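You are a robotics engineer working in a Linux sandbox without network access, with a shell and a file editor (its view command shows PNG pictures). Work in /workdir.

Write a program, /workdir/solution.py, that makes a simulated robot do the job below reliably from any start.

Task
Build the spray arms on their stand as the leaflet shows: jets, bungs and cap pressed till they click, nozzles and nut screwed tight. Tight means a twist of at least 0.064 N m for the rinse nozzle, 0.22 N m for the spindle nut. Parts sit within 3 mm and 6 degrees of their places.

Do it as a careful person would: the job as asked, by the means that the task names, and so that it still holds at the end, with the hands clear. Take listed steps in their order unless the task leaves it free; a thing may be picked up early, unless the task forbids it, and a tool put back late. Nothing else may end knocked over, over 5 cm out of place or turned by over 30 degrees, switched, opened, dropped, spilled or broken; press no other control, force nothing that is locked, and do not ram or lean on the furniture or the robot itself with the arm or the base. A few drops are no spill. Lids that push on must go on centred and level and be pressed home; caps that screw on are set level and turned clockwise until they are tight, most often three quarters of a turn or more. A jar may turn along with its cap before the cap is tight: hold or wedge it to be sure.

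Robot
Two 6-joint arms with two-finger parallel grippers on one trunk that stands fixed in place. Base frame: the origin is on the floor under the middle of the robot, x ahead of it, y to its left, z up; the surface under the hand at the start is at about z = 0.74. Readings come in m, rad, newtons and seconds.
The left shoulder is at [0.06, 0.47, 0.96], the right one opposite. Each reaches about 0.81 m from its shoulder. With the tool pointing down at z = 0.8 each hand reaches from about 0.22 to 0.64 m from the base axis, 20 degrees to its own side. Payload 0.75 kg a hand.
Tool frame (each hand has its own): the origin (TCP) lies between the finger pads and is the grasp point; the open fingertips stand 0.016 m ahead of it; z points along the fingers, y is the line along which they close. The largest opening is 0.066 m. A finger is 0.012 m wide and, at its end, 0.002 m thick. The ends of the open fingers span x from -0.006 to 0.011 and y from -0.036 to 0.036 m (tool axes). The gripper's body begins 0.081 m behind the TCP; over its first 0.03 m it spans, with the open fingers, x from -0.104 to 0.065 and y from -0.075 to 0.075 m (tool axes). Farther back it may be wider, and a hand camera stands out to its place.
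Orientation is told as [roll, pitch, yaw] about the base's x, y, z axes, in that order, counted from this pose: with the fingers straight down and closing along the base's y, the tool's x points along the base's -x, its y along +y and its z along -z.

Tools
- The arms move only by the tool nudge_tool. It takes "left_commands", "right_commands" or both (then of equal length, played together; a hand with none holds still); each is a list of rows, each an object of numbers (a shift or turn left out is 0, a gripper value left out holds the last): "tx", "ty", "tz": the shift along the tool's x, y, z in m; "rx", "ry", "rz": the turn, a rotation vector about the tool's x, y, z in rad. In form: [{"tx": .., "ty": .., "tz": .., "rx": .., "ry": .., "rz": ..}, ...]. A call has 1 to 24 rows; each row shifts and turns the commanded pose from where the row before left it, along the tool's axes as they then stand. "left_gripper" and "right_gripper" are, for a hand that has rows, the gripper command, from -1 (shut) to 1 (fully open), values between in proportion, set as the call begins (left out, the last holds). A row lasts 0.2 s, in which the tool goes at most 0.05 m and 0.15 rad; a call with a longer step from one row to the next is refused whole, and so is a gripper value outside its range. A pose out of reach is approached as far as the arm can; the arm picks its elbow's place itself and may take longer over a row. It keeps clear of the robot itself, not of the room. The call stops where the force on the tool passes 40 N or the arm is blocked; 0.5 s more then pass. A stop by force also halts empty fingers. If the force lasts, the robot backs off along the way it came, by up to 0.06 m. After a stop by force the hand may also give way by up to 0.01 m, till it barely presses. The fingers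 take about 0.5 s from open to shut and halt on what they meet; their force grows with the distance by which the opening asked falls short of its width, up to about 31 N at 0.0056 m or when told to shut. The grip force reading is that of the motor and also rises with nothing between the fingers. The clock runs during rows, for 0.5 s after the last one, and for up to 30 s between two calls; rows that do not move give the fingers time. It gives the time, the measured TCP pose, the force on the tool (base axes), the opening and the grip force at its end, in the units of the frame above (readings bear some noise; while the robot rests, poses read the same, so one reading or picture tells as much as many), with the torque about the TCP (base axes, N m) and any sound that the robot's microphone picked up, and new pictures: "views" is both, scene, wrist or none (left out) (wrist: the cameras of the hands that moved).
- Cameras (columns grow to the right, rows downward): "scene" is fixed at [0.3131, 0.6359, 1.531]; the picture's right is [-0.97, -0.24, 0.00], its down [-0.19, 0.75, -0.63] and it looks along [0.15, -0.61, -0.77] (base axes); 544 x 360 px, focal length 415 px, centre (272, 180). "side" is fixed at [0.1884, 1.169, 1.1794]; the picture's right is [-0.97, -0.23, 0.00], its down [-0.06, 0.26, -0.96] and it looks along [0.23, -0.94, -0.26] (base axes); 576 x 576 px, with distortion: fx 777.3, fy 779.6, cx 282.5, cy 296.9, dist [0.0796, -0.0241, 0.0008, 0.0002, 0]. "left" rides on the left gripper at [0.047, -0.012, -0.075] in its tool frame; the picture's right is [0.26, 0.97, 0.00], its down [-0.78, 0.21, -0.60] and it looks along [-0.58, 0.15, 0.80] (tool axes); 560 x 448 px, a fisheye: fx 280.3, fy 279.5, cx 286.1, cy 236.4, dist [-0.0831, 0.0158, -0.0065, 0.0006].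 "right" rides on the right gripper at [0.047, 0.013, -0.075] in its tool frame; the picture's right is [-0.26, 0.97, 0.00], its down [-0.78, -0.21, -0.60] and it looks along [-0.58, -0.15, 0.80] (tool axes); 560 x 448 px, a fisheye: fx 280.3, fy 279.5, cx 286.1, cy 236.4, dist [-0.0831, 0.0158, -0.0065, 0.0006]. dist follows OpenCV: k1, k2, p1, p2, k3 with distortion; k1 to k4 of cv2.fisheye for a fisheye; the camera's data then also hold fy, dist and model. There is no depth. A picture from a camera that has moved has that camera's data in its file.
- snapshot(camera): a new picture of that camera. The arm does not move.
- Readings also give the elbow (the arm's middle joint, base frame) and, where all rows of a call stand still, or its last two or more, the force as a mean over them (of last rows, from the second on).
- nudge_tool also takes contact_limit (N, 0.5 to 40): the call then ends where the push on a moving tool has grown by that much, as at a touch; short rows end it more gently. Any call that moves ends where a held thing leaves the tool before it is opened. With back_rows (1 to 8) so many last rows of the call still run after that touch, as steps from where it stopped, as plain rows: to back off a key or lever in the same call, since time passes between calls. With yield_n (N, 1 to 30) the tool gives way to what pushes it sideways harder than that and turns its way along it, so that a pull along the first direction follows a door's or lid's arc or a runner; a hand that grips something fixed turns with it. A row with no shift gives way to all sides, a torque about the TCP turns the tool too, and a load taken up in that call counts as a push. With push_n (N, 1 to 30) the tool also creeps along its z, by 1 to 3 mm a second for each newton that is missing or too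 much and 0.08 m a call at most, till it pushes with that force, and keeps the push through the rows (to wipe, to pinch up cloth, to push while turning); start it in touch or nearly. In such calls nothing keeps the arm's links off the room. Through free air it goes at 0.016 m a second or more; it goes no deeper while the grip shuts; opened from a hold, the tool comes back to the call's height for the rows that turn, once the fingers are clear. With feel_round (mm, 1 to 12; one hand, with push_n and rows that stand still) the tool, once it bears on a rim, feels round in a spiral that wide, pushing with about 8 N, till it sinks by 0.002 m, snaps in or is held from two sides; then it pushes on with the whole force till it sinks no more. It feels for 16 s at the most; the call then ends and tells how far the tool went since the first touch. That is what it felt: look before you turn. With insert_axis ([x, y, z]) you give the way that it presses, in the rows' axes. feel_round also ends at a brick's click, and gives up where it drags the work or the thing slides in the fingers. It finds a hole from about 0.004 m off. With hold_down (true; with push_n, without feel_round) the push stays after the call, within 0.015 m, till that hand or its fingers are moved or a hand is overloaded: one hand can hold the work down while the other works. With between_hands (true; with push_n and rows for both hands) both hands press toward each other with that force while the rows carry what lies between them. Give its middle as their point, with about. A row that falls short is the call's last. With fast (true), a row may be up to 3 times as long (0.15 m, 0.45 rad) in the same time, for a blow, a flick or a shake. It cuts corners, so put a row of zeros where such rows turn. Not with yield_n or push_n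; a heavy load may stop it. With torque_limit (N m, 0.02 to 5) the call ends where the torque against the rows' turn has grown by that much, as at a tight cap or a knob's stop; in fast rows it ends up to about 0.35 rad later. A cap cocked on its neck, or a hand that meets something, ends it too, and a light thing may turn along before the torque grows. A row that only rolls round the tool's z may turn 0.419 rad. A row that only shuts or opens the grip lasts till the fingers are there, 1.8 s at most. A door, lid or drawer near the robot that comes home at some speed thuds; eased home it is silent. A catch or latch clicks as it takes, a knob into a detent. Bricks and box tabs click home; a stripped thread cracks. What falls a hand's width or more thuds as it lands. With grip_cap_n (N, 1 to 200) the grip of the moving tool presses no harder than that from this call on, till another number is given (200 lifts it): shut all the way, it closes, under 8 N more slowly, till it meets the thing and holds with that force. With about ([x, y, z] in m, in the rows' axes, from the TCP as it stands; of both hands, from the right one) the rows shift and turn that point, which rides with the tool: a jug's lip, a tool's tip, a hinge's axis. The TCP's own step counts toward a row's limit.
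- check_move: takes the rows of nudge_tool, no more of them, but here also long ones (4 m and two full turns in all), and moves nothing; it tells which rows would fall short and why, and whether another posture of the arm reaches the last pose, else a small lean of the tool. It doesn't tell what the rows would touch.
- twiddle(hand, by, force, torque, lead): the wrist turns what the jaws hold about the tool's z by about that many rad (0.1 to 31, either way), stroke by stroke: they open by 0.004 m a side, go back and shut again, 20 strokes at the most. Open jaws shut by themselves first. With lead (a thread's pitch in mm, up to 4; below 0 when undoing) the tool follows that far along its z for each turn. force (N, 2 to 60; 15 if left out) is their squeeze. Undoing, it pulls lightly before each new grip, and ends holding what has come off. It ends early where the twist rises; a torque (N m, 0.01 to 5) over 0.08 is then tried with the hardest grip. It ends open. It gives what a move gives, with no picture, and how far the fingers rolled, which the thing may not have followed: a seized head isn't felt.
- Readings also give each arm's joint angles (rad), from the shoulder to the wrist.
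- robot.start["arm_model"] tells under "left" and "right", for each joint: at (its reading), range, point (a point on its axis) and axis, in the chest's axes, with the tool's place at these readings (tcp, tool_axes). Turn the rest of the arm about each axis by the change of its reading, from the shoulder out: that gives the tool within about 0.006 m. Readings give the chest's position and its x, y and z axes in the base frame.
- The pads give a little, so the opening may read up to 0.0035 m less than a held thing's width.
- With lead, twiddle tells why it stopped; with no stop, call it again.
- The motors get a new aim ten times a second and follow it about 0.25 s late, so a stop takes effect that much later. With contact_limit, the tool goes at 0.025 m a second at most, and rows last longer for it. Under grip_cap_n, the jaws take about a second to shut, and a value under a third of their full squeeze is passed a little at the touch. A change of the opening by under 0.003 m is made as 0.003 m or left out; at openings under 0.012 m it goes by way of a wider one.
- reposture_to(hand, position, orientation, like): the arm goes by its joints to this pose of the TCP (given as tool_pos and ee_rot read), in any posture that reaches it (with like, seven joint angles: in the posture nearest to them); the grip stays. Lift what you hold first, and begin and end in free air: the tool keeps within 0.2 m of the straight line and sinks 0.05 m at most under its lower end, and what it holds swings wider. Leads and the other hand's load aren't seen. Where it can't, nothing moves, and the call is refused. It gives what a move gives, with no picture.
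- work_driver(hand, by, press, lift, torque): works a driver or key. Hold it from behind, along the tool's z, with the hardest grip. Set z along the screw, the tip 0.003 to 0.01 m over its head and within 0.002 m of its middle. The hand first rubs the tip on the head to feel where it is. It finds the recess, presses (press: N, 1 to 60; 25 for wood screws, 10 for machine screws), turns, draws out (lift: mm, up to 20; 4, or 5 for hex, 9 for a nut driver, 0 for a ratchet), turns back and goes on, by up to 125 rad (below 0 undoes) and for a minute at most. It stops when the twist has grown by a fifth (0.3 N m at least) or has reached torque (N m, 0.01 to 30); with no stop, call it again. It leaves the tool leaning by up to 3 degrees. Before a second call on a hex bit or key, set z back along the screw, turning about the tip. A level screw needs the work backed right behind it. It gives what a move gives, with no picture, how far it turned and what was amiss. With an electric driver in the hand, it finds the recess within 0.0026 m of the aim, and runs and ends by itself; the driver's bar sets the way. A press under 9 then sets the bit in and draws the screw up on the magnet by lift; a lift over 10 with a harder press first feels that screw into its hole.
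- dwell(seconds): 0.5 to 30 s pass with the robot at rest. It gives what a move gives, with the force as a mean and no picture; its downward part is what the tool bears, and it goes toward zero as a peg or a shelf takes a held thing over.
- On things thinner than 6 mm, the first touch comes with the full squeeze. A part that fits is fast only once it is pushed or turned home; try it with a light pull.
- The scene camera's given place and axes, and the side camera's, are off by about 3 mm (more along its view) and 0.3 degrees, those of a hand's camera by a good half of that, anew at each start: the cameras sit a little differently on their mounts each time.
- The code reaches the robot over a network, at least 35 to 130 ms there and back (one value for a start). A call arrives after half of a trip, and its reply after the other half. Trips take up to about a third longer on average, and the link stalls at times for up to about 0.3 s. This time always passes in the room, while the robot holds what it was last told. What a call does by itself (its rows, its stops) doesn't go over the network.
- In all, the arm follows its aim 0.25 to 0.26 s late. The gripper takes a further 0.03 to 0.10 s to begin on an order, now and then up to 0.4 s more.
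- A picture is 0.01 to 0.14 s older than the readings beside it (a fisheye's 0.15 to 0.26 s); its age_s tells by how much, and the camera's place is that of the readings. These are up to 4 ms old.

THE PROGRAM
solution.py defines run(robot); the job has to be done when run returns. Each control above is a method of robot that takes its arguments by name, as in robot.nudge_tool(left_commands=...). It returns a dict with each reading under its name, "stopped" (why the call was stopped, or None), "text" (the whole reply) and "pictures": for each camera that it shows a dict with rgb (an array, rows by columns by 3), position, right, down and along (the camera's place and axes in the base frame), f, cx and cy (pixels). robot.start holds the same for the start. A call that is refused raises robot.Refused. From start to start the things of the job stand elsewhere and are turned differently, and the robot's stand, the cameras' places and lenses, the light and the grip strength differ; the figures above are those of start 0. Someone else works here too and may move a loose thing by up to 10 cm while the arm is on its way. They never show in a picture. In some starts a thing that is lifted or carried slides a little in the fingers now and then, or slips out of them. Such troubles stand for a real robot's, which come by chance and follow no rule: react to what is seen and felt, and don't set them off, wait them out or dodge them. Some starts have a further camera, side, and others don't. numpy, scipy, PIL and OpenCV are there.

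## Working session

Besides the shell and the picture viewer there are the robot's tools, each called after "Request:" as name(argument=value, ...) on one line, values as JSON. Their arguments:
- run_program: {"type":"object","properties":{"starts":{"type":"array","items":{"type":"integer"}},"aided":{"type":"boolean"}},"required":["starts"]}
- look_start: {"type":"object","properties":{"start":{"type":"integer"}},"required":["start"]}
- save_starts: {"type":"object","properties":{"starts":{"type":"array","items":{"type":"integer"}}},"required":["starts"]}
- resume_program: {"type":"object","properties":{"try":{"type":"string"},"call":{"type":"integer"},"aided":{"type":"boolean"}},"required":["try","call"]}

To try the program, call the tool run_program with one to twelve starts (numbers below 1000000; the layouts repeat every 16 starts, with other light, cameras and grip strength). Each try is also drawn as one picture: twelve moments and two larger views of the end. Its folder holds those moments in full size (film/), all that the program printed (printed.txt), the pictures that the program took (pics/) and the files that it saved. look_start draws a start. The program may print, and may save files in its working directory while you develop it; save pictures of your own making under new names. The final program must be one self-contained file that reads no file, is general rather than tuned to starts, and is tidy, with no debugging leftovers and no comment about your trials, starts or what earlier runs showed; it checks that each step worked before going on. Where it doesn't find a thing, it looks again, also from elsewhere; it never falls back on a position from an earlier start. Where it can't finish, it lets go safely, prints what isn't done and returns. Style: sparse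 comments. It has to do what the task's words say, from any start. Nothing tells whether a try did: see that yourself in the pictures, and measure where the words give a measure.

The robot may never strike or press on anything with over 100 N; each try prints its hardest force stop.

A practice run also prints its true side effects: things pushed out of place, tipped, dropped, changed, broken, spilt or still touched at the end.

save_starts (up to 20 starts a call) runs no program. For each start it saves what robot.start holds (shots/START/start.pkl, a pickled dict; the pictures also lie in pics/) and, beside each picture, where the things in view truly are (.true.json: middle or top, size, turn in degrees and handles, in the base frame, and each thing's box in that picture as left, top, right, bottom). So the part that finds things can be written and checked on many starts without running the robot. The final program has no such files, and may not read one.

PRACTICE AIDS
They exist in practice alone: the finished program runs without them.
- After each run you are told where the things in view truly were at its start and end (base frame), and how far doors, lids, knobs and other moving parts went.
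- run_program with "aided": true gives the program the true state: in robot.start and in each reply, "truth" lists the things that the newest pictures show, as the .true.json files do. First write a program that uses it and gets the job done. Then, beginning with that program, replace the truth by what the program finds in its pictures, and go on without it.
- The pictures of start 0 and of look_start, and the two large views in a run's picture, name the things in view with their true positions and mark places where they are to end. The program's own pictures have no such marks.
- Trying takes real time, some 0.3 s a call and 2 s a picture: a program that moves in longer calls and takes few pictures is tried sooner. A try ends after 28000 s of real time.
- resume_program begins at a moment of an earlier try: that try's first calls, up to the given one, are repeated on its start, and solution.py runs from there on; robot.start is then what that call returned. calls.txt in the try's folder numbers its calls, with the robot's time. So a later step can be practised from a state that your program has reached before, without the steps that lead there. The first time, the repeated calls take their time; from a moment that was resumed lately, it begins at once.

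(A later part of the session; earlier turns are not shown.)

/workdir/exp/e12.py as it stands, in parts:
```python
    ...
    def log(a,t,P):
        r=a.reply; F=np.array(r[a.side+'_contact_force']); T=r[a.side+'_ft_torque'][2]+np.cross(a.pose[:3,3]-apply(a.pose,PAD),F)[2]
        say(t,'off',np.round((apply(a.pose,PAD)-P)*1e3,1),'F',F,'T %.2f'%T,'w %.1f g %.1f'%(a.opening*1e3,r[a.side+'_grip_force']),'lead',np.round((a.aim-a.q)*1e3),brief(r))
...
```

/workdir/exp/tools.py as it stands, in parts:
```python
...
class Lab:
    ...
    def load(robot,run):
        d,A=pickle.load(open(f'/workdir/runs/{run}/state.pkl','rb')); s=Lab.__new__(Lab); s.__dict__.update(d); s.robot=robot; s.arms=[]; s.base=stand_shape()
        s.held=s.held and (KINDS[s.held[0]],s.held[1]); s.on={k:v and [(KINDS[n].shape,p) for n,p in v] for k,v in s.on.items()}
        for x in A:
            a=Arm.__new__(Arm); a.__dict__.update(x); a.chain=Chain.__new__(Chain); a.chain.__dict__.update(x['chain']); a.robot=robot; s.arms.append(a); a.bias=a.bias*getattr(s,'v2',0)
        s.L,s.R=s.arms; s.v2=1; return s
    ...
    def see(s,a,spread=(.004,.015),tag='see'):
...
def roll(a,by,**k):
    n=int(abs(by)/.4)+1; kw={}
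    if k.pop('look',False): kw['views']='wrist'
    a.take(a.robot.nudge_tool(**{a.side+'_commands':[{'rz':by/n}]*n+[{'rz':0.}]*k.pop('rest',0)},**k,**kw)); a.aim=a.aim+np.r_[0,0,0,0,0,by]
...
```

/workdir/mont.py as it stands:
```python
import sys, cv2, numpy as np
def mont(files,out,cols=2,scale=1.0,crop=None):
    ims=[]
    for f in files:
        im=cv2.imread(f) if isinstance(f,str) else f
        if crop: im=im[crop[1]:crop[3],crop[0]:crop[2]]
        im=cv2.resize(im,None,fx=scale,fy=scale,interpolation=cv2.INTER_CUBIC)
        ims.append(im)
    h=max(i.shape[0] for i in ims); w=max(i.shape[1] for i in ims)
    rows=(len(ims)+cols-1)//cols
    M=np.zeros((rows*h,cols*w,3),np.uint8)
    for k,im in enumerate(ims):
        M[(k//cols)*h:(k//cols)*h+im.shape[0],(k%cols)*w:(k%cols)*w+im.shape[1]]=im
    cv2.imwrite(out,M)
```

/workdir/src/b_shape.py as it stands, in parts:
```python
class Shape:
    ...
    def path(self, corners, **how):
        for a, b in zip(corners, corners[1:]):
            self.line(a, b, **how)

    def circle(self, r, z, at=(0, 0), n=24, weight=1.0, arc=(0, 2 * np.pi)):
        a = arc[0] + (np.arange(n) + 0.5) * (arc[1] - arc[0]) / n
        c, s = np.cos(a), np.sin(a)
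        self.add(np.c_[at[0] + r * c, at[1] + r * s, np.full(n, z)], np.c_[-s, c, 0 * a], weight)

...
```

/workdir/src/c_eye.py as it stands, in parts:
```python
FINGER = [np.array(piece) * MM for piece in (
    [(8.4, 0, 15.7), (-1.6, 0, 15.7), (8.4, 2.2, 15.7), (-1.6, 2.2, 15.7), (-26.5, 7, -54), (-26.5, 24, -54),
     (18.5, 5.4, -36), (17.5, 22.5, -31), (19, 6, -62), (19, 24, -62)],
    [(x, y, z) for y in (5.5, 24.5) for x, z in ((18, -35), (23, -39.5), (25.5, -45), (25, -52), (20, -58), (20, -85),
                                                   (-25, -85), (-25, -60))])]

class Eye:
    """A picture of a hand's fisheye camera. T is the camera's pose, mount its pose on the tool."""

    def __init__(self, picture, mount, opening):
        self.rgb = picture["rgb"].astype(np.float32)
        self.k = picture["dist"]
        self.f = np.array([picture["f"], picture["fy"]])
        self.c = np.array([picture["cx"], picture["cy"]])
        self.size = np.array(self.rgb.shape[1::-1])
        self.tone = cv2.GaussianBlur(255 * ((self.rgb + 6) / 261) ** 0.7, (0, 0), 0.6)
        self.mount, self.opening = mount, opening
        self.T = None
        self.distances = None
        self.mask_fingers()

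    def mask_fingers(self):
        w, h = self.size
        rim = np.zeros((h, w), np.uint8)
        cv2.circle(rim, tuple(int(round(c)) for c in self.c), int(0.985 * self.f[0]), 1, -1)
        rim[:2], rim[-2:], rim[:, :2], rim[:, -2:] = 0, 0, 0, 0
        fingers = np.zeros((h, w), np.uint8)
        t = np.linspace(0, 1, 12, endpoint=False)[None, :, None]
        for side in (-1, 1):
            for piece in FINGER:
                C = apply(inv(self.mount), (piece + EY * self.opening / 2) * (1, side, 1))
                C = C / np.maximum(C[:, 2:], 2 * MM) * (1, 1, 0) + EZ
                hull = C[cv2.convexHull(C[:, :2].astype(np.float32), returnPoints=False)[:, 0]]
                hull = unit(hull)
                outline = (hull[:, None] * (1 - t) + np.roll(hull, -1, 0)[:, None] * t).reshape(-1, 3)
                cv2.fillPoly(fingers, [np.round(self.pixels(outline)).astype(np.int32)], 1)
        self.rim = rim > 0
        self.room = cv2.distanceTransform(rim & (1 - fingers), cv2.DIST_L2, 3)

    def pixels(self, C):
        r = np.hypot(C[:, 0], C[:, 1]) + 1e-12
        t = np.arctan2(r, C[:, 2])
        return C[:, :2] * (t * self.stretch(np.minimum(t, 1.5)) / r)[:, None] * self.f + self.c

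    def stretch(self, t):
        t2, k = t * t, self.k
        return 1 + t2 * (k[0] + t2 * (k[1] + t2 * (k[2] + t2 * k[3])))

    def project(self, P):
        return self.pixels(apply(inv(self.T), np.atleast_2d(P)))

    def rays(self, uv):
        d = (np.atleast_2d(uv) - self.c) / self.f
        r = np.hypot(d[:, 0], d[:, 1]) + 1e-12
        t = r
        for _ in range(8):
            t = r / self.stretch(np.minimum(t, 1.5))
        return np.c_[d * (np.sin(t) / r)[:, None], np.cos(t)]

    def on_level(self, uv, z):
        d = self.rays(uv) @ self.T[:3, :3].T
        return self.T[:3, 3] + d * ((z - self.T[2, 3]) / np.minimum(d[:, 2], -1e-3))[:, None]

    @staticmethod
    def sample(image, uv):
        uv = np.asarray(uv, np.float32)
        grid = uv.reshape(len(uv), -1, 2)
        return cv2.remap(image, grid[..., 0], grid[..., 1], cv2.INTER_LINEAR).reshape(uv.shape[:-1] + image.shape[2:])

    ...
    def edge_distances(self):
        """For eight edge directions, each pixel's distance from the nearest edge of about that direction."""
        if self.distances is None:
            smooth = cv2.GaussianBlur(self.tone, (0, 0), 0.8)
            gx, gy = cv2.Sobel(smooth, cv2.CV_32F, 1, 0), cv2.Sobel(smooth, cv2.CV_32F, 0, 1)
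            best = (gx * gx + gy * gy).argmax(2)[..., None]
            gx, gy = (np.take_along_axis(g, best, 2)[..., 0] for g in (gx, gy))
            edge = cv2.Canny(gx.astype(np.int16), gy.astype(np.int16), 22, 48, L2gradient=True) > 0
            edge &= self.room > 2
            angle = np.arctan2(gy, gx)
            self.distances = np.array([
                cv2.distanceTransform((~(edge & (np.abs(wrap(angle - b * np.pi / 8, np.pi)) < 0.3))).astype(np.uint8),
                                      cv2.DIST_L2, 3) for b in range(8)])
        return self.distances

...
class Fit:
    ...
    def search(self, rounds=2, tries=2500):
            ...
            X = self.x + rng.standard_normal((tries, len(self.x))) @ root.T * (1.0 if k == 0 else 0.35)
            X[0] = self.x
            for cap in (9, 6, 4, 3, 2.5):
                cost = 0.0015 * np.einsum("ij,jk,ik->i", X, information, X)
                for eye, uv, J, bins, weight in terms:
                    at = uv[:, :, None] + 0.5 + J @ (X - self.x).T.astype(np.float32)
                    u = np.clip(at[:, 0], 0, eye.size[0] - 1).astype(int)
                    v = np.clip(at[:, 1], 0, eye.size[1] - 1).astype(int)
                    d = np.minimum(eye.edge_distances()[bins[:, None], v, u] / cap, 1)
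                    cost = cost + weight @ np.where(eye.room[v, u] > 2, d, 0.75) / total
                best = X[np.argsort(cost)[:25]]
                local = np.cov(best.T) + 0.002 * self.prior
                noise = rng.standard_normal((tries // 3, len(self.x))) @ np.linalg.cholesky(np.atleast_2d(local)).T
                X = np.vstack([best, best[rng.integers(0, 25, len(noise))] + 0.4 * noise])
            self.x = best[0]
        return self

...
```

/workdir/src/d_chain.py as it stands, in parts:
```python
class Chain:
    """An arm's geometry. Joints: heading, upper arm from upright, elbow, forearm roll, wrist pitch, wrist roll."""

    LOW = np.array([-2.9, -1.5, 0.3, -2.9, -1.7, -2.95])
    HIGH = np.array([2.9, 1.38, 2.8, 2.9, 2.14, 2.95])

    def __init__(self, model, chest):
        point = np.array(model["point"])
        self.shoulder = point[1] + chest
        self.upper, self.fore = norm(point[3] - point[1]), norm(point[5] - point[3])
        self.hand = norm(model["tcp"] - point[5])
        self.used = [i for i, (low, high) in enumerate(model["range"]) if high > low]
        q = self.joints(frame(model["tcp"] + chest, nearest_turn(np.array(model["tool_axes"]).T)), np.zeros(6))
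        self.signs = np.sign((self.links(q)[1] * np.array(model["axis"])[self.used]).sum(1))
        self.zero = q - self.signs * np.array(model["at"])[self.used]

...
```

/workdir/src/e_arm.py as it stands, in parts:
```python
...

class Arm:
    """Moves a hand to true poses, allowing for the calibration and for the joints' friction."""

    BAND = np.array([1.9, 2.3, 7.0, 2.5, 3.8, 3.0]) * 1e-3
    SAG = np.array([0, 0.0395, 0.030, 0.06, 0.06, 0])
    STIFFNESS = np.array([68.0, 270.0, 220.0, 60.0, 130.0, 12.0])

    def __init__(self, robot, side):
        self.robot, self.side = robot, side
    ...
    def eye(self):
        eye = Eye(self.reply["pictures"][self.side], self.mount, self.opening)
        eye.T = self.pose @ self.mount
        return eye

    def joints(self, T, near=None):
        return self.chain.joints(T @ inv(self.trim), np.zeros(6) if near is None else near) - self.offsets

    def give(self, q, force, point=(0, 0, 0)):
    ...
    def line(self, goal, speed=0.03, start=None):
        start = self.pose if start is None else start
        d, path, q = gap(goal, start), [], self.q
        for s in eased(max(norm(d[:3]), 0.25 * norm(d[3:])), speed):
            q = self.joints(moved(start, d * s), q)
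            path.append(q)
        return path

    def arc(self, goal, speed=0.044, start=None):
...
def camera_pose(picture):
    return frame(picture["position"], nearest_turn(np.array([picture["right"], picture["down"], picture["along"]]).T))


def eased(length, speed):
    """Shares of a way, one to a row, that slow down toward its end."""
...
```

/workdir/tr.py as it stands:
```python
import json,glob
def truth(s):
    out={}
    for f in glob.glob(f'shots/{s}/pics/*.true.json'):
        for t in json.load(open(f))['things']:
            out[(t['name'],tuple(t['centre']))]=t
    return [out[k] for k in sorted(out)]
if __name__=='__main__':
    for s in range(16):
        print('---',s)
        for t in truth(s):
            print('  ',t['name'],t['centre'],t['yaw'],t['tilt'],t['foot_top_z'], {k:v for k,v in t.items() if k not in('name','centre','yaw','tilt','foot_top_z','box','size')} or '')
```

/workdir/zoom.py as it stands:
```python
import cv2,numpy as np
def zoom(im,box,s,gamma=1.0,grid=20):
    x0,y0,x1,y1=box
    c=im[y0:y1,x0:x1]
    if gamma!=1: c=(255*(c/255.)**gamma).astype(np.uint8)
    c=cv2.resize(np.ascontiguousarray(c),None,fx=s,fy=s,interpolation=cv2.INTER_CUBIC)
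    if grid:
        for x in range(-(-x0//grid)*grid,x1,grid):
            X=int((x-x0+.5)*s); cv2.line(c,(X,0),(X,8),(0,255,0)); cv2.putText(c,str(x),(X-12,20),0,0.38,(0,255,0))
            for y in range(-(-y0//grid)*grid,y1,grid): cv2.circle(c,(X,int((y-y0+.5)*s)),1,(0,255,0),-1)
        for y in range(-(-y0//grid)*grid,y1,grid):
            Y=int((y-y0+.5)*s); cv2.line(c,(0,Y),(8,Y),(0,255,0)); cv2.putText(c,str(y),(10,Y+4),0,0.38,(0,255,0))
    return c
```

```bash
cd /workdir && cat > src/a_base.py <<'E'
"""Builds the spray arm set on its stand, in the order of the leaflet."""
import cv2
import numpy as np
from scipy import ndimage
from scipy.spatial.transform import Rotation

MM = 1e-3
DEG = np.pi / 180
TABLE = 0.74
EX, EY, EZ = np.eye(3)
DOWN = np.diag([-1.0, 1.0, -1.0])
norm = np.linalg.norm
cv2.setNumThreads(1)


class Trouble(Exception):
    """A step did not work out."""


def unit(v):
    return v / (norm(v, axis=-1, keepdims=True) + 1e-12)


def turn(v):
    return cv2.Rodrigues(np.asarray(v, float))[0]


def turn_of(R):
    return Rotation.from_matrix(R).as_rotvec()


def spin(axis, angle):
    """Turns about a coordinate axis, for one angle or an array of them."""
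    i, j = (axis + 1) % 3, (axis + 2) % 3
    R = np.zeros(np.shape(angle) + (3, 3))
    R[..., axis, axis] = 1
    R[..., i, i] = R[..., j, j] = np.cos(angle)
    R[..., j, i] = np.sin(angle)
    R[..., i, j] = -R[..., j, i]
    return R


def nearest_turn(M):
    U, _, V = np.linalg.svd(M)
    return U @ V


def turn_between(a, b):
    c = np.cross(a, b)
    if norm(c) < 1e-9:
        return np.eye(3) if a @ b > 0 else turn(np.pi * unit(np.cross(a, [0.6, 0.8, 0.01])))
    return turn(unit(c) * np.arctan2(norm(c), a @ b))


def frame(p=(0, 0, 0), R=np.eye(3)):
    T = np.zeros(np.broadcast_shapes(np.shape(p)[:-1], R.shape[:-2]) + (4, 4))
    T[..., :3, :3], T[..., :3, 3], T[..., 3, 3] = R, p, 1
    return T


def flat(x, y, z, yaw):
    return frame((x, y, z), spin(2, yaw))


def inv(T):
    return frame(-T[:3, :3].T @ T[:3, 3], T[:3, :3].T)


def apply(T, P):
    return np.asarray(P) @ T[:3, :3].T + T[:3, 3]


def moved(T, d):
    """T shifted by d[:3] and turned by d[3:] about its own origin, in the outer axes."""
    M = T.copy()
    M[:3, 3] += d[:3]
    M[:3, :3] = turn(d[3:]) @ T[:3, :3]
    return M


def raised(T, height):
    return frame(T[..., :3, 3] + EZ * height, T[..., :3, :3])


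def gap(A, B):
    return np.r_[A[:3, 3] - B[:3, 3], turn_of(A[:3, :3] @ B[:3, :3].T)]


def heading(v):
    return np.arctan2(v[..., 1], v[..., 0])


def along(a):
    return np.stack([np.cos(a), np.sin(a), np.zeros(np.shape(a))], -1)


def wrap(a, period=2 * np.pi):
    return (a + period / 2) % period - period / 2


def grid(*axes):
    return [a.ravel() for a in np.meshgrid(*axes, indexing="ij")]


def attitude(yaw, tilt):
    """The tool pointing down and by tilt toward the heading yaw. The fingers close level, across that heading."""
    return spin(2, yaw) @ spin(1, -tilt) @ DOWN


def tool_at(point, R, offset):
    """The tool poses of attitude R that have their point offset at the given point."""
    return frame(point - (R @ np.asarray(offset)[..., None])[..., 0], R)
E
python3 - <<'E'
import re
s=open('/workdir/src/c_eye.py').read()
a=s.index('class Eye:'); b=s.index('    def on_level')
s=s[:a]+'''class Eye:
    """A picture and its camera, whose pose is T. room tells each pixel's distance from what the camera can't see."""

    def __init__(self, picture, T):
        self.rgb, self.T = picture["rgb"], T
        self.k = picture["dist"] if picture.get("model") == "fisheye" else None
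        self.f = np.array([picture["f"], picture.get("fy", picture["f"])])
        self.c = np.array([picture["cx"], picture["cy"]])
        self.size = np.array(self.rgb.shape[1::-1])
        tone = cv2.GaussianBlur(255 * ((self.rgb.astype(np.float32) + 6) / 261) ** 0.7, (0, 0), 0.6)
        self.tone = np.round(tone).astype(np.uint8)
        self.distances = None
        self.mask([])

    def mask(self, solids):
        """Shuts out the picture's rim and convex solids, given by their corners in the camera's frame."""
        seen = np.full(self.rgb.shape[:2], self.k is None, np.uint8)
        cv2.circle(seen, np.round(self.c).astype(int).tolist(), int(0.985 * self.f[0]), 1, -1)
        seen[:2], seen[-2:], seen[:, :2], seen[:, -2:] = 0, 0, 0, 0
        t = np.linspace(0, 1, 12, endpoint=False)[None, :, None]
        for C in solids:
            C = C / np.maximum(C[:, 2:], 2 * MM) * (1, 1, 0) + EZ
            hull = unit(C[cv2.convexHull(C[:, :2].astype(np.float32), returnPoints=False)[:, 0]])
            outline = (hull[:, None] * (1 - t) + np.roll(hull, -1, 0)[:, None] * t).reshape(-1, 3)
            cv2.fillPoly(seen, [np.round(self.pixels(outline)).astype(np.int32)], 0)
        self.room = np.minimum(cv2.distanceTransform(seen, cv2.DIST_L2, 3), 255).astype(np.uint8)

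    def pixels(self, C):
        if self.k is None:
            return C[..., :2] / np.maximum(C[..., 2:], MM) * self.f + self.c
        r = np.hypot(C[..., 0], C[..., 1]) + 1e-12
        t = np.arctan2(r, C[..., 2])
        return C[..., :2] * (t * self.stretch(np.minimum(t, 1.5)) / r)[..., None] * self.f + self.c

    def stretch(self, t):
        t2, k = t * t, self.k
        return 1 + t2 * (k[0] + t2 * (k[1] + t2 * (k[2] + t2 * k[3])))

    def project(self, P):
        return self.pixels(apply(inv(self.T), np.atleast_2d(P)))

    def rays(self, uv):
        d = (np.atleast_2d(uv) - self.c) / self.f
        r = np.hypot(d[:, 0], d[:, 1]) + 1e-12
        t = np.arctan(r)
        for _ in range(0 if self.k is None else 8):
            t = r / self.stretch(np.minimum(t, 1.5))
        return np.c_[d * (np.sin(t) / r)[:, None], np.cos(t)]

'''+s[b:]
s=s.replace('''        grid = uv.reshape(len(uv), -1, 2)
        return cv2.remap(image, grid[..., 0], grid[..., 1], cv2.INTER_LINEAR).reshape(uv.shape[:-1] + image.shape[2:])''','''        found = cv2.remap(image, uv.reshape(len(uv), -1, 2), None, cv2.INTER_LINEAR)
        return found.reshape(uv.shape[:-1] + image.shape[2:]).astype(np.float32)''')
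s=s.replace('''cv2.GaussianBlur(self.tone, (0, 0), 0.8)''','''cv2.GaussianBlur(self.tone.astype(np.float32), (0, 0), 0.8)''')
s=s.replace('''            self.distances = np.array([
                cv2.distanceTransform((~(edge & (np.abs(wrap(angle - b * np.pi / 8, np.pi)) < 0.3))).astype(np.uint8),
                                      cv2.DIST_L2, 3) for b in range(8)])
''','''            self.distances = np.zeros((8,) + edge.shape, np.uint8)
            for k in range(8):
                free = np.ones(edge.shape, np.uint8)
                free[edge] = np.abs(wrap(angle[edge] - k * np.pi / 8, np.pi)) > 0.3
                self.distances[k] = np.minimum(10 * cv2.distanceTransform(free, cv2.DIST_L2, 3), 255)
''').replace('''each pixel's distance from the nearest edge of about that direction."""''','''each pixel's distance in tenths from the nearest such edge."""''')
s=s.replace("[bins[:, None], v, u] / cap, 1)","[bins[:, None], v, u] / (10 * cap), 1)")
open('/workdir/src/c_eye.py','w').write(s)

s=open('/workdir/src/d_chain.py').read()
a=s.index('    def joints(self')
s=s[:a]+'''    def joints(self, T):
        """The joint positions for one pose or an array of them, with the wrist bent the usual way."""
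        d = T[..., :3, 3] - self.hand * T[..., :3, 2] - self.shoulder
        cosine = ((d * d).sum(-1) - self.upper ** 2 - self.fore ** 2) / (2 * self.upper * self.fore)
        bend = np.arccos(np.clip(cosine, -1, 1))
        lift = np.arctan2(norm(d[..., :2], axis=-1), d[..., 2])
        lift = lift - np.arctan2(self.fore * np.sin(bend), self.upper + self.fore * np.cos(bend))
        M = spin(1, -lift - bend) @ spin(2, -heading(d)) @ T[..., :3, :3]
        return np.stack([heading(d), lift, bend, heading(M[..., 2]), np.arccos(np.clip(M[..., 2, 2], -1, 1)),
                         np.arctan2(M[..., 2, 1], -M[..., 2, 0])], -1)

    def slack(self, q):
        return np.minimum(q - self.LOW, self.HIGH - q).min(-1)
'''
s=s.replace(".T)), np.zeros(6))",".T)))").replace("0.3, -2.9, -1.7, -2.95","0.25, -2.9, 0.2, -2.95")
open('/workdir/src/d_chain.py','w').write(s)

s=open('/workdir/src/e_arm.py').read()
s=s[s.index('class Arm:'):]
s=s.replace('''        eye = Eye(self.reply["pictures"][self.side], self.mount, self.opening)
        eye.T = self.pose @ self.mount
        return eye

    def joints(self, T, near=None):
        return self.chain.joints(T @ inv(self.trim), np.zeros(6) if near is None else near) - self.offsets
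''','''        eye = Eye(self.reply["pictures"][self.side], self.pose @ self.mount)
        eye.arm, eye.q, eye.opening = self, self.q, self.opening
        eye.mask(self.fingers(self.opening))
        return eye

    def fingers(self, opening):
        return [apply(inv(self.mount), (piece + EY * opening / 2) * (1, side, 1)) for side in (-1, 1) for piece in FINGER]

    def joints(self, T):
        return self.chain.joints(T @ inv(self.trim)) - self.offsets
''')
s=s.replace('''        d, path, q = gap(goal, start), [], self.q
        for s in eased(max(norm(d[:3]), 0.25 * norm(d[3:])), speed):
            q = self.joints(moved(start, d * s), q)
            path.append(q)
        return path
''','''        d = gap(goal, start)
        return [self.joints(moved(start, d * s)) for s in eased(max(norm(d[:3]), 0.25 * norm(d[3:])), speed)]
''')
open('/workdir/src/e_arm.py','w').write(s)
E
cat > t11.py <<'E'
from dev import *
from tr import truth
def plates(eye, half, count=4, cell=4*MM):
    xs, ys = np.arange(0.15, 0.85, cell), np.arange(-0.7, 0.7, cell)
    P = np.stack(np.meshgrid(xs, ys, [TABLE+5*MM], indexing='ij'), -1)[:, :, 0]
    uv = eye.project(P)
    light = np.log(eye.sample(eye.rgb, uv)[..., 0] + 8)
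    seen = cv2.erode((eye.sample(eye.room, uv) > 1).astype(np.uint8), np.ones((3, 3)))
    g = np.stack(np.gradient(cv2.GaussianBlur(light, (0, 0), 0.8)), -1) * seen[..., None]
    g = cv2.GaussianBlur(g / (norm(g, axis=2, keepdims=True) + 0.03), (0, 0), 1.2)
    n = int(norm(half) / cell) + 2
    K = np.stack(np.meshgrid(*[np.arange(-n, n + 1) * cell] * 2, indexing='ij'), -1)
    best, turned = np.zeros(light.shape), np.zeros(light.shape)
    for yaw in np.arange(0, np.pi / (2 if half[0] == half[1] else 1), 3 * DEG):
        inside = np.clip(((np.abs(K @ spin(2, yaw)[:2, :2]) - half) / cell).max(2) + 0.5, 0, 1)
        kernel = np.gradient(inside.astype(np.float32))
        score = sum(cv2.filter2D(g[..., k], -1, kernel[k], borderType=cv2.BORDER_CONSTANT) for k in (0, 1)) * cell / (4 * sum(half))
        turned[score > best] = yaw
        best = np.maximum(best, score)
    peaks = np.argwhere(best == ndimage.maximum_filter(best, 15))
    peaks = sorted(map(tuple, peaks), key=lambda p: -best[p])[:count]
    return [(best[p], flat(*P[p][:2], TABLE, turned[p])) for p in peaks]
for n in range(16):
    r=pickle.load(open(f'shots/{n}/start.pkl','rb')); T=truth(n); st=[t for t in T if 'stand' in t['name']][0]
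    for c in('scene','left','right'):
        p=r['pictures'][c]; e=Eye(p,camera_pose(p)); t0=time.time()
        if c!='scene':
            class R: start=r
            e=Arm(R,c).eye()
        A=plates(e,(.11,.11),3); B=plates(e,(.163,.1),3)
        print(n,c[:2],*['%.2f %s %.0f|'%(s,np.round((F[:2,3]-st['centre'][:2])*1e3),wrap(heading(F[:3,0])/DEG-st['yaw'],90)) for s,F in A[:2]],' T',*['%.2f %s|'%(s,np.round(F[:2,3]*1e3)) for s,F in B],'%.1f'%(time.time()-t0))
E
python3 t11.py
```

```text
0 sc 0.71 [ 2. -4.] 0| 0.46 [-74. 280.] 0|  T 0.47 [446. 232.]| 0.40 [466. -96.]| 0.39 [330. 232.]| 4.0
0 le 0.44 [-22. -28.] 0| 0.30 [226. 452.] 39|  T 0.53 [418. 208.]| 0.34 [ 430. -120.]| 0.30 [318. 208.]| 4.1
0 ri 0.50 [-2.  4.] -3| 0.35 [ -94. -284.] -3|  T 0.48 [ 422. -324.]| 0.31 [ 338. -320.]| 0.26 [454.   0.]| 4.3
1 sc 0.61 [12. -7.] 0| 0.45 [ -84. -307.] 21|  T 0.46 [ 562. -284.]| 0.36 [550. 276.]| 0.36 [ 234. -212.]| 4.3
1 le 0.35 [-360.  121.] 21| 0.33 [ 52. 261.] 21|  T 0.34 [218.  92.]| 0.33 [218.  20.]| 0.30 [222. 196.]| 4.4
1 ri 0.31 [-280. -235.] 21| 0.29 [-348. -375.] 21|  T 0.27 [274.  -4.]| 0.27 [ 226. -164.]| 0.27 [ 278. -164.]| 4.4
2 sc 0.65 [ 5. -9.] 2| 0.48 [ -75. -329.] 5|  T 0.39 [486. -36.]| 0.38 [470.  60.]| 0.37 [ 498. -112.]| 4.3
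2 le 0.44 [-19.  11.] 2| 0.29 [-99. 263.] 5|  T 0.37 [418. 288.]| 0.31 [434. -12.]| 0.29 [258. 172.]| 4.2
2 ri 0.45 [-19.  -9.] -1| 0.34 [ -99. -325.] 5|  T 0.45 [ 418. -284.]| 0.32 [ 322. -284.]| 0.28 [442.  68.]| 4.4
3 sc 0.70 [-2.  9.] 0| 0.44 [-126.  305.] -12|  T 0.45 [426. 236.]| 0.39 [ 438. -320.]| 0.37 [ 482. -104.]| 4.4
3 le 0.51 [-2.  9.] -3| 0.49 [-110.  313.] -12|  T 0.38 [538. -44.]| 0.30 [378. 304.]| 0.29 [ 486. -112.]| 4.4
3 ri 0.52 [-14.   1.] 0| 0.39 [-122. -267.] -9|  T 0.48 [ 426. -328.]| 0.30 [462. -16.]| 0.28 [ 474. -112.]| 4.4
4 sc 0.67 [-2. -3.] -1| 0.48 [ 18. 277.] -34|  T 0.49 [ 430. -384.]| 0.39 [430. 192.]| 0.32 [510. 132.]| 4.3
4 le 0.52 [  2. -11.] -1| 0.37 [-98. 273.] -34|  T 0.41 [446. 180.]| 0.36 [334. 180.]| 0.32 [ 506. -148.]| 4.8
4 ri 0.57 [ -6. -15.] -1| 0.40 [-110. -299.] -37|  T 0.41 [ 426. -388.]| 0.28 [514. -72.]| 0.28 [ 494. -152.]| 4.9
5 sc 0.68 [5. 6.] -1| 0.45 [-103. -282.] 5|  T 0.37 [ 446. -268.]| 0.37 [506.  56.]| 0.36 [538.  -8.]| 4.2
5 le 0.40 [-3. -6.] 2| 0.29 [ 29. -82.] 23|  T 0.33 [506. -68.]| 0.29 [262. 184.]| 0.29 [ 522. -132.]| 4.0
5 ri 0.47 [-3. -2.] -4| 0.33 [-123. -286.] -1|  T 0.47 [ 422. -276.]| 0.28 [ 346. -272.]| 0.28 [530. -16.]| 4.0
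6 sc 0.67 [-9. -2.] 2| 0.45 [  39. -270.] -28|  T 0.43 [486. 272.]| 0.34 [518. -56.]| 0.33 [ 486. -276.]| 3.9
6 le 0.37 [-5.  2.] 2| 0.30 [-349.  -82.] -28|  T 0.32 [162. -44.]| 0.31 [162.  28.]| 0.30 [162. 104.]| 3.8
6 ri 0.41 [11. -2.] 2| 0.35 [  75. -278.] -28|  T 0.34 [ 182. -152.]| 0.33 [ 494. -280.]| 0.32 [ 526. -284.]| 3.9
7 sc 0.66 [6. 5.] 1| 0.41 [ 34. 257.] -5|  T 0.39 [438. 236.]| 0.38 [ 458. -328.]| 0.36 [482.  28.]| 3.6
7 le 0.45 [14.  5.] 7| 0.43 [-102.  253.] 1|  T 0.34 [434. 232.]| 0.34 [466.  24.]| 0.30 [486. -68.]| 3.4
7 ri 0.38 [-30.  21.] 7| 0.33 [ -82. -291.] 1|  T 0.39 [ 450. -312.]| 0.28 [422.  40.]| 0.26 [ 150. -456.]| 3.7
8 sc 0.59 [-2.  7.] 0| 0.49 [ -78. -301.] -6|  T 0.37 [514.  36.]| 0.36 [550. 100.]| 0.33 [510. 128.]| 3.3
8 le 0.49 [-2.  7.] 3| 0.34 [-82. 263.] -6|  T 0.35 [482. 336.]| 0.34 [550. 104.]| 0.32 [494. 128.]| 3.8
8 ri 0.37 [-10.  11.] -6| 0.33 [ -98. -301.] -9|  T 0.37 [ 454. -216.]| 0.33 [150. -68.]| 0.30 [562. 112.]| 3.7
9 sc 0.71 [-3. -5.] 0| 0.44 [   1. -277.] -9|  T 0.43 [ 450. -292.]| 0.41 [426. 276.]| 0.40 [542. -12.]| 3.9
9 le 0.48 [ 5. 31.] -3| 0.40 [-91. 331.] -12|  T 0.32 [546.  36.]| 0.29 [498. -48.]| 0.28 [330. 340.]| 4.5
9 ri 0.46 [-19. -13.] -6| 0.33 [ -55. -281.] -21|  T 0.50 [ 390. -284.]| 0.32 [462.  36.]| 0.26 [ 290. -276.]| 4.3
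10 sc 0.68 [ 4. 10.] -1| 0.44 [-96. 302.] -1|  T 0.44 [546. 284.]| 0.38 [602. -56.]| 0.37 [634. -12.]| 4.1
10 le 0.34 [-388.  122.] 2| 0.34 [-24.  10.] -1|  T 0.42 [510. 284.]| 0.33 [210.  -4.]| 0.33 [206.  48.]| 4.2
10 ri 0.34 [4. 2.] -1| 0.33 [-116. -270.] -4|  T 0.34 [ 222. -116.]| 0.30 [ 218. -240.]| 0.29 [630. -24.]| 3.9
11 sc 0.65 [0. 2.] 0| 0.43 [248. 446.] 6|  T 0.44 [454. 232.]| 0.40 [506. -76.]| 0.40 [ 442. -320.]| 3.7
11 le 0.46 [-12. -26.] 6| 0.33 [-144.  226.] 6|  T 0.46 [410. 196.]| 0.29 [306. 180.]| 0.29 [538. -32.]| 3.8
11 ri 0.41 [12. 10.] 3| 0.37 [-104. -302.] -3|  T 0.35 [ 478. -320.]| 0.34 [ 446. -320.]| 0.33 [498.  36.]| 4.0
12 sc 0.64 [ 7. -1.] 0| 0.46 [-109.  255.] 0|  T 0.49 [ 486. -336.]| 0.40 [562. -84.]| 0.39 [562.  16.]| 4.3
12 le 0.45 [-13. -37.] 0| 0.38 [-117.  235.] -3|  T 0.41 [482. 196.]| 0.32 [158.   8.]| 0.29 [346. 672.]| 4.1
12 ri 0.36 [-125. -301.] -3| 0.33 [3. 3.] -3|  T 0.48 [ 474. -328.]| 0.33 [ 166. -188.]| 0.32 [ 162. -324.]| 4.0
13 sc 0.72 [ 0. -2.] -1| 0.44 [ -16. -274.] -4|  T 0.48 [442. 228.]| 0.46 [ 434. -336.]| 0.37 [ 530. -112.]| 4.3
13 le 0.33 [-108.  302.] -7| 0.33 [-216.  298.] -4|  T 0.29 [298. 132.]| 0.27 [294. 188.]| 0.27 [298.  72.]| 4.0
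13 ri 0.49 [ 0. -6.] -4| 0.35 [-144. -270.] -10|  T 0.42 [ 426. -332.]| 0.32 [502. -16.]| 0.30 [562. -76.]| 3.9
14 sc 0.64 [ 3. -1.] 1| 0.46 [-101.  259.] 10|  T 0.38 [458. 236.]| 0.37 [ 554. -516.]| 0.36 [522. -32.]| 3.7
14 le 0.51 [ -5. -13.] 4| 0.31 [  3. 179.] 10|  T 0.49 [426. 224.]| 0.32 [530. -24.]| 0.32 [342. 220.]| 3.9
14 ri 0.46 [ -5. -13.] 4| 0.45 [ -89. -329.] 10|  T 0.30 [ 474. -336.]| 0.28 [ 538. -396.]| 0.26 [530. -48.]| 3.7
15 sc 0.71 [3. 1.] 0| 0.42 [ -13. -287.] 3|  T 0.53 [550. 168.]| 0.46 [ 546. -376.]| 0.39 [666. -80.]| 3.9
15 le 0.30 [-345.  209.] 3| 0.29 [-425.  -35.] 3|  T 0.36 [518. 176.]| 0.31 [198. -72.]| 0.30 [198.  68.]| 3.6
15 ri 0.36 [-13.  17.] 3| 0.35 [-401. -239.] 6|  T 0.48 [ 542. -360.]| 0.39 [ 218. -272.]| 0.35 [ 222. -404.]| 3.2
```

```bash
cd /workdir && cat > t11.py <<'E'
from dev import *
from tr import truth
def plates(eye, half, tint, count=4, cell=4*MM):
    """Likely places of a flat oblong that shows more of the tint than the table round it."""
    P = np.stack(np.meshgrid(np.arange(0, 1, cell), np.arange(-0.85, 0.85, cell), [TABLE+5*MM], indexing='ij'), -1)[:, :, 0]
    uv = eye.project(P)
    colour = np.log(eye.sample(eye.rgb, uv) + 8) @ np.float32(tint)
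    seen = cv2.erode((eye.sample(eye.room, uv) > 1).astype(np.uint8), np.ones((3, 3)))
    g = np.stack(np.gradient(cv2.GaussianBlur(colour, (0, 0), 1.0)), -1) * seen[..., None]
    g = cv2.GaussianBlur(g / (norm(g, axis=2, keepdims=True) + 0.015), (0, 0), 1.2)
    best, turned = np.zeros(colour.shape), np.zeros(colour.shape)
    for yaw in np.arange(0, np.pi / (2 if half[0] == half[1] else 1), 3 * DEG):
        score = np.zeros(colour.shape, np.float32)
        for k in range(4):
            out, side = along(yaw + k * np.pi / 2)[:2], along(yaw + (k + 1) * np.pi / 2)[:2]
            inward = g @ np.float32(-out / 40)
            for s in np.linspace(-0.85, 0.85, 10):
                score += np.roll(inward, np.round(-(out * half[k % 2] + s * side * half[1 - k % 2]) / cell).astype(int), (0, 1))
        turned[score > best] = yaw
        best = np.maximum(best, score)
    peaks = np.argwhere(best == ndimage.maximum_filter(best, 15))
    peaks = sorted(map(tuple, peaks), key=lambda p: -best[p])[:count]
    return [(best[p], flat(*P[p][:2], TABLE, turned[p])) for p in peaks]
for n in range(16):
    r=pickle.load(open(f'shots/{n}/start.pkl','rb')); T=truth(n); st=[t for t in T if 'stand' in t['name']][0]
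    for c in('scene','left','right')[:1+2*(n<4)]:
        p=r['pictures'][c]; e=Eye(p,camera_pose(p)); t0=time.time()
        if c!='scene':
            class R: start=r
            e=Arm(R,c).eye()
        A=plates(e,(.11,.11),(-1,0,.8),3); B=plates(e,(.163,.1),(1,-1.4,0),3)
        print(n,c[:2],*['%.2f %s %.0f|'%(s,np.round((F[:2,3]-st['centre'][:2])*1e3),wrap(heading(F[:3,0])/DEG-st['yaw'],90)) for s,F in A[:2]],' T',*['%.2f %s|'%(s,np.round(F[:2,3]*1e3)) for s,F in B],'%.1f'%(time.time()-t0))
E
python3 t11.py
```

```text
0 sc 0.85 [ 0. -6.] 0| 0.45 [292. 466.] 15|  T 0.62 [448. 234.]| 0.50 [ 444. -338.]| 0.47 [ 440. -302.]| 0.6
0 le 0.50 [-20. -30.] 0| 0.33 [344. 142.] 0|  T 0.68 [416. 206.]| 0.43 [308. 206.]| 0.40 [416. 150.]| 0.6
0 ri 0.59 [0. 2.] -3| 0.39 [300. -62.] -21|  T 0.62 [ 424. -322.]| 0.42 [ 424. -278.]| 0.38 [ 328. -322.]| 0.8
1 sc 0.80 [ 6. -5.] 0| 0.32 [-354.   -9.] 21|  T 0.57 [ 544. -282.]| 0.55 [548. 278.]| 0.39 [548. 222.]| 0.5
1 le 0.36 [318. 475.] -45| 0.35 [ 6. -1.] 0|  T 0.38 [540. 282.]| 0.36 [480. 342.]| 0.34 [224.  90.]| 0.6
1 ri 0.35 [-126.  -89.] 24| 0.30 [-302. -377.] 18|  T 0.47 [ 584. -278.]| 0.43 [ 348. -270.]| 0.41 [ 548. -278.]| 0.7
2 sc 0.82 [  7. -11.] 2| 0.48 [  39. -779.] 5|  T 0.68 [444. 270.]| 0.51 [ 448. -258.]| 0.48 [ 448. -306.]| 0.6
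2 le 0.43 [-13.  13.] 2| 0.31 [-141.   21.] 5|  T 0.62 [416. 290.]| 0.41 [416. 234.]| 0.38 [348. 350.]| 0.7
2 ri 0.46 [-17.  -7.] -1| 0.34 [-433. -427.] 2|  T 0.65 [ 416. -282.]| 0.46 [ 316. -286.]| 0.41 [ 316. -242.]| 0.8
3 sc 0.84 [0. 7.] 0| 0.37 [  80. -701.] -12|  T 0.61 [ 440. -322.]| 0.54 [428. 234.]| 0.50 [ 440. -282.]| 0.7
3 le 0.60 [0. 7.] -3| 0.35 [-144.  791.] -6|  T 0.38 [380. 306.]| 0.35 [ 68. 118.]| 0.34 [68. 70.]| 0.7
3 ri 0.60 [-12.  -1.] 0| 0.32 [280.  11.] -3|  T 0.65 [ 428. -330.]| 0.40 [ 428. -282.]| 0.31 [ 428. -238.]| 0.6
4 sc 0.82 [-4. -5.] 2| 0.41 [-372. -457.] -31|  T 0.64 [ 432. -386.]| 0.54 [436. 194.]| 0.41 [ 436. -334.]| 0.7
5 sc 0.82 [7. 4.] -1| 0.43 [59.  0.] -1|  T 0.55 [ 448. -278.]| 0.54 [ 448. -242.]| 0.54 [444. 262.]| 0.6
6 sc 0.82 [-7. -8.] -1| 0.42 [ 29. -80.] -1|  T 0.52 [484. 274.]| 0.51 [ 484. -254.]| 0.50 [ 484. -286.]| 0.7
7 sc 0.81 [4. 3.] 1| 0.30 [-356. -421.] -5|  T 0.57 [ 440. -326.]| 0.50 [456. 238.]| 0.45 [376. 238.]| 0.8
8 sc 0.81 [0. 5.] 0| 0.40 [-8. 85.] -3|  T 0.44 [544. 138.]| 0.43 [492. 330.]| 0.42 [ 488. -198.]| 0.7
9 sc 0.85 [-5. -7.] 0| 0.35 [  11. -127.] -3|  T 0.59 [ 432. -290.]| 0.53 [452. 274.]| 0.44 [504. 218.]| 0.6
10 sc 0.80 [2. 8.] -1| 0.39 [  2. -64.] -4|  T 0.70 [544. 282.]| 0.59 [ 540. -270.]| 0.40 [540. 206.]| 0.8
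11 sc 0.82 [2. 0.] 0| 0.54 [262. 452.] 12|  T 0.57 [456. 234.]| 0.57 [ 444. -326.]| 0.50 [ 440. -290.]| 0.8
12 sc 0.80 [1. 1.] 0| 0.44 [-379. -491.] 3|  T 0.57 [ 488. -338.]| 0.54 [ 184. -486.]| 0.51 [492. 230.]| 0.7
13 sc 0.84 [ 2. -4.] -1| 0.32 [78.  4.] -4|  T 0.71 [ 436. -334.]| 0.57 [440. 230.]| 0.44 [ 436. -290.]| 0.8
14 sc 0.82 [ 5. -3.] 1| 0.41 [321. 121.] 1|  T 0.43 [452. 238.]| 0.36 [528.  50.]| 0.36 [456. 102.]| 0.8
15 sc 0.84 [ 5. -1.] 0| 0.51 [249. 455.] 21|  T 0.66 [552. 170.]| 0.59 [ 548. -378.]| 0.45 [ 544. -338.]| 0.8
```

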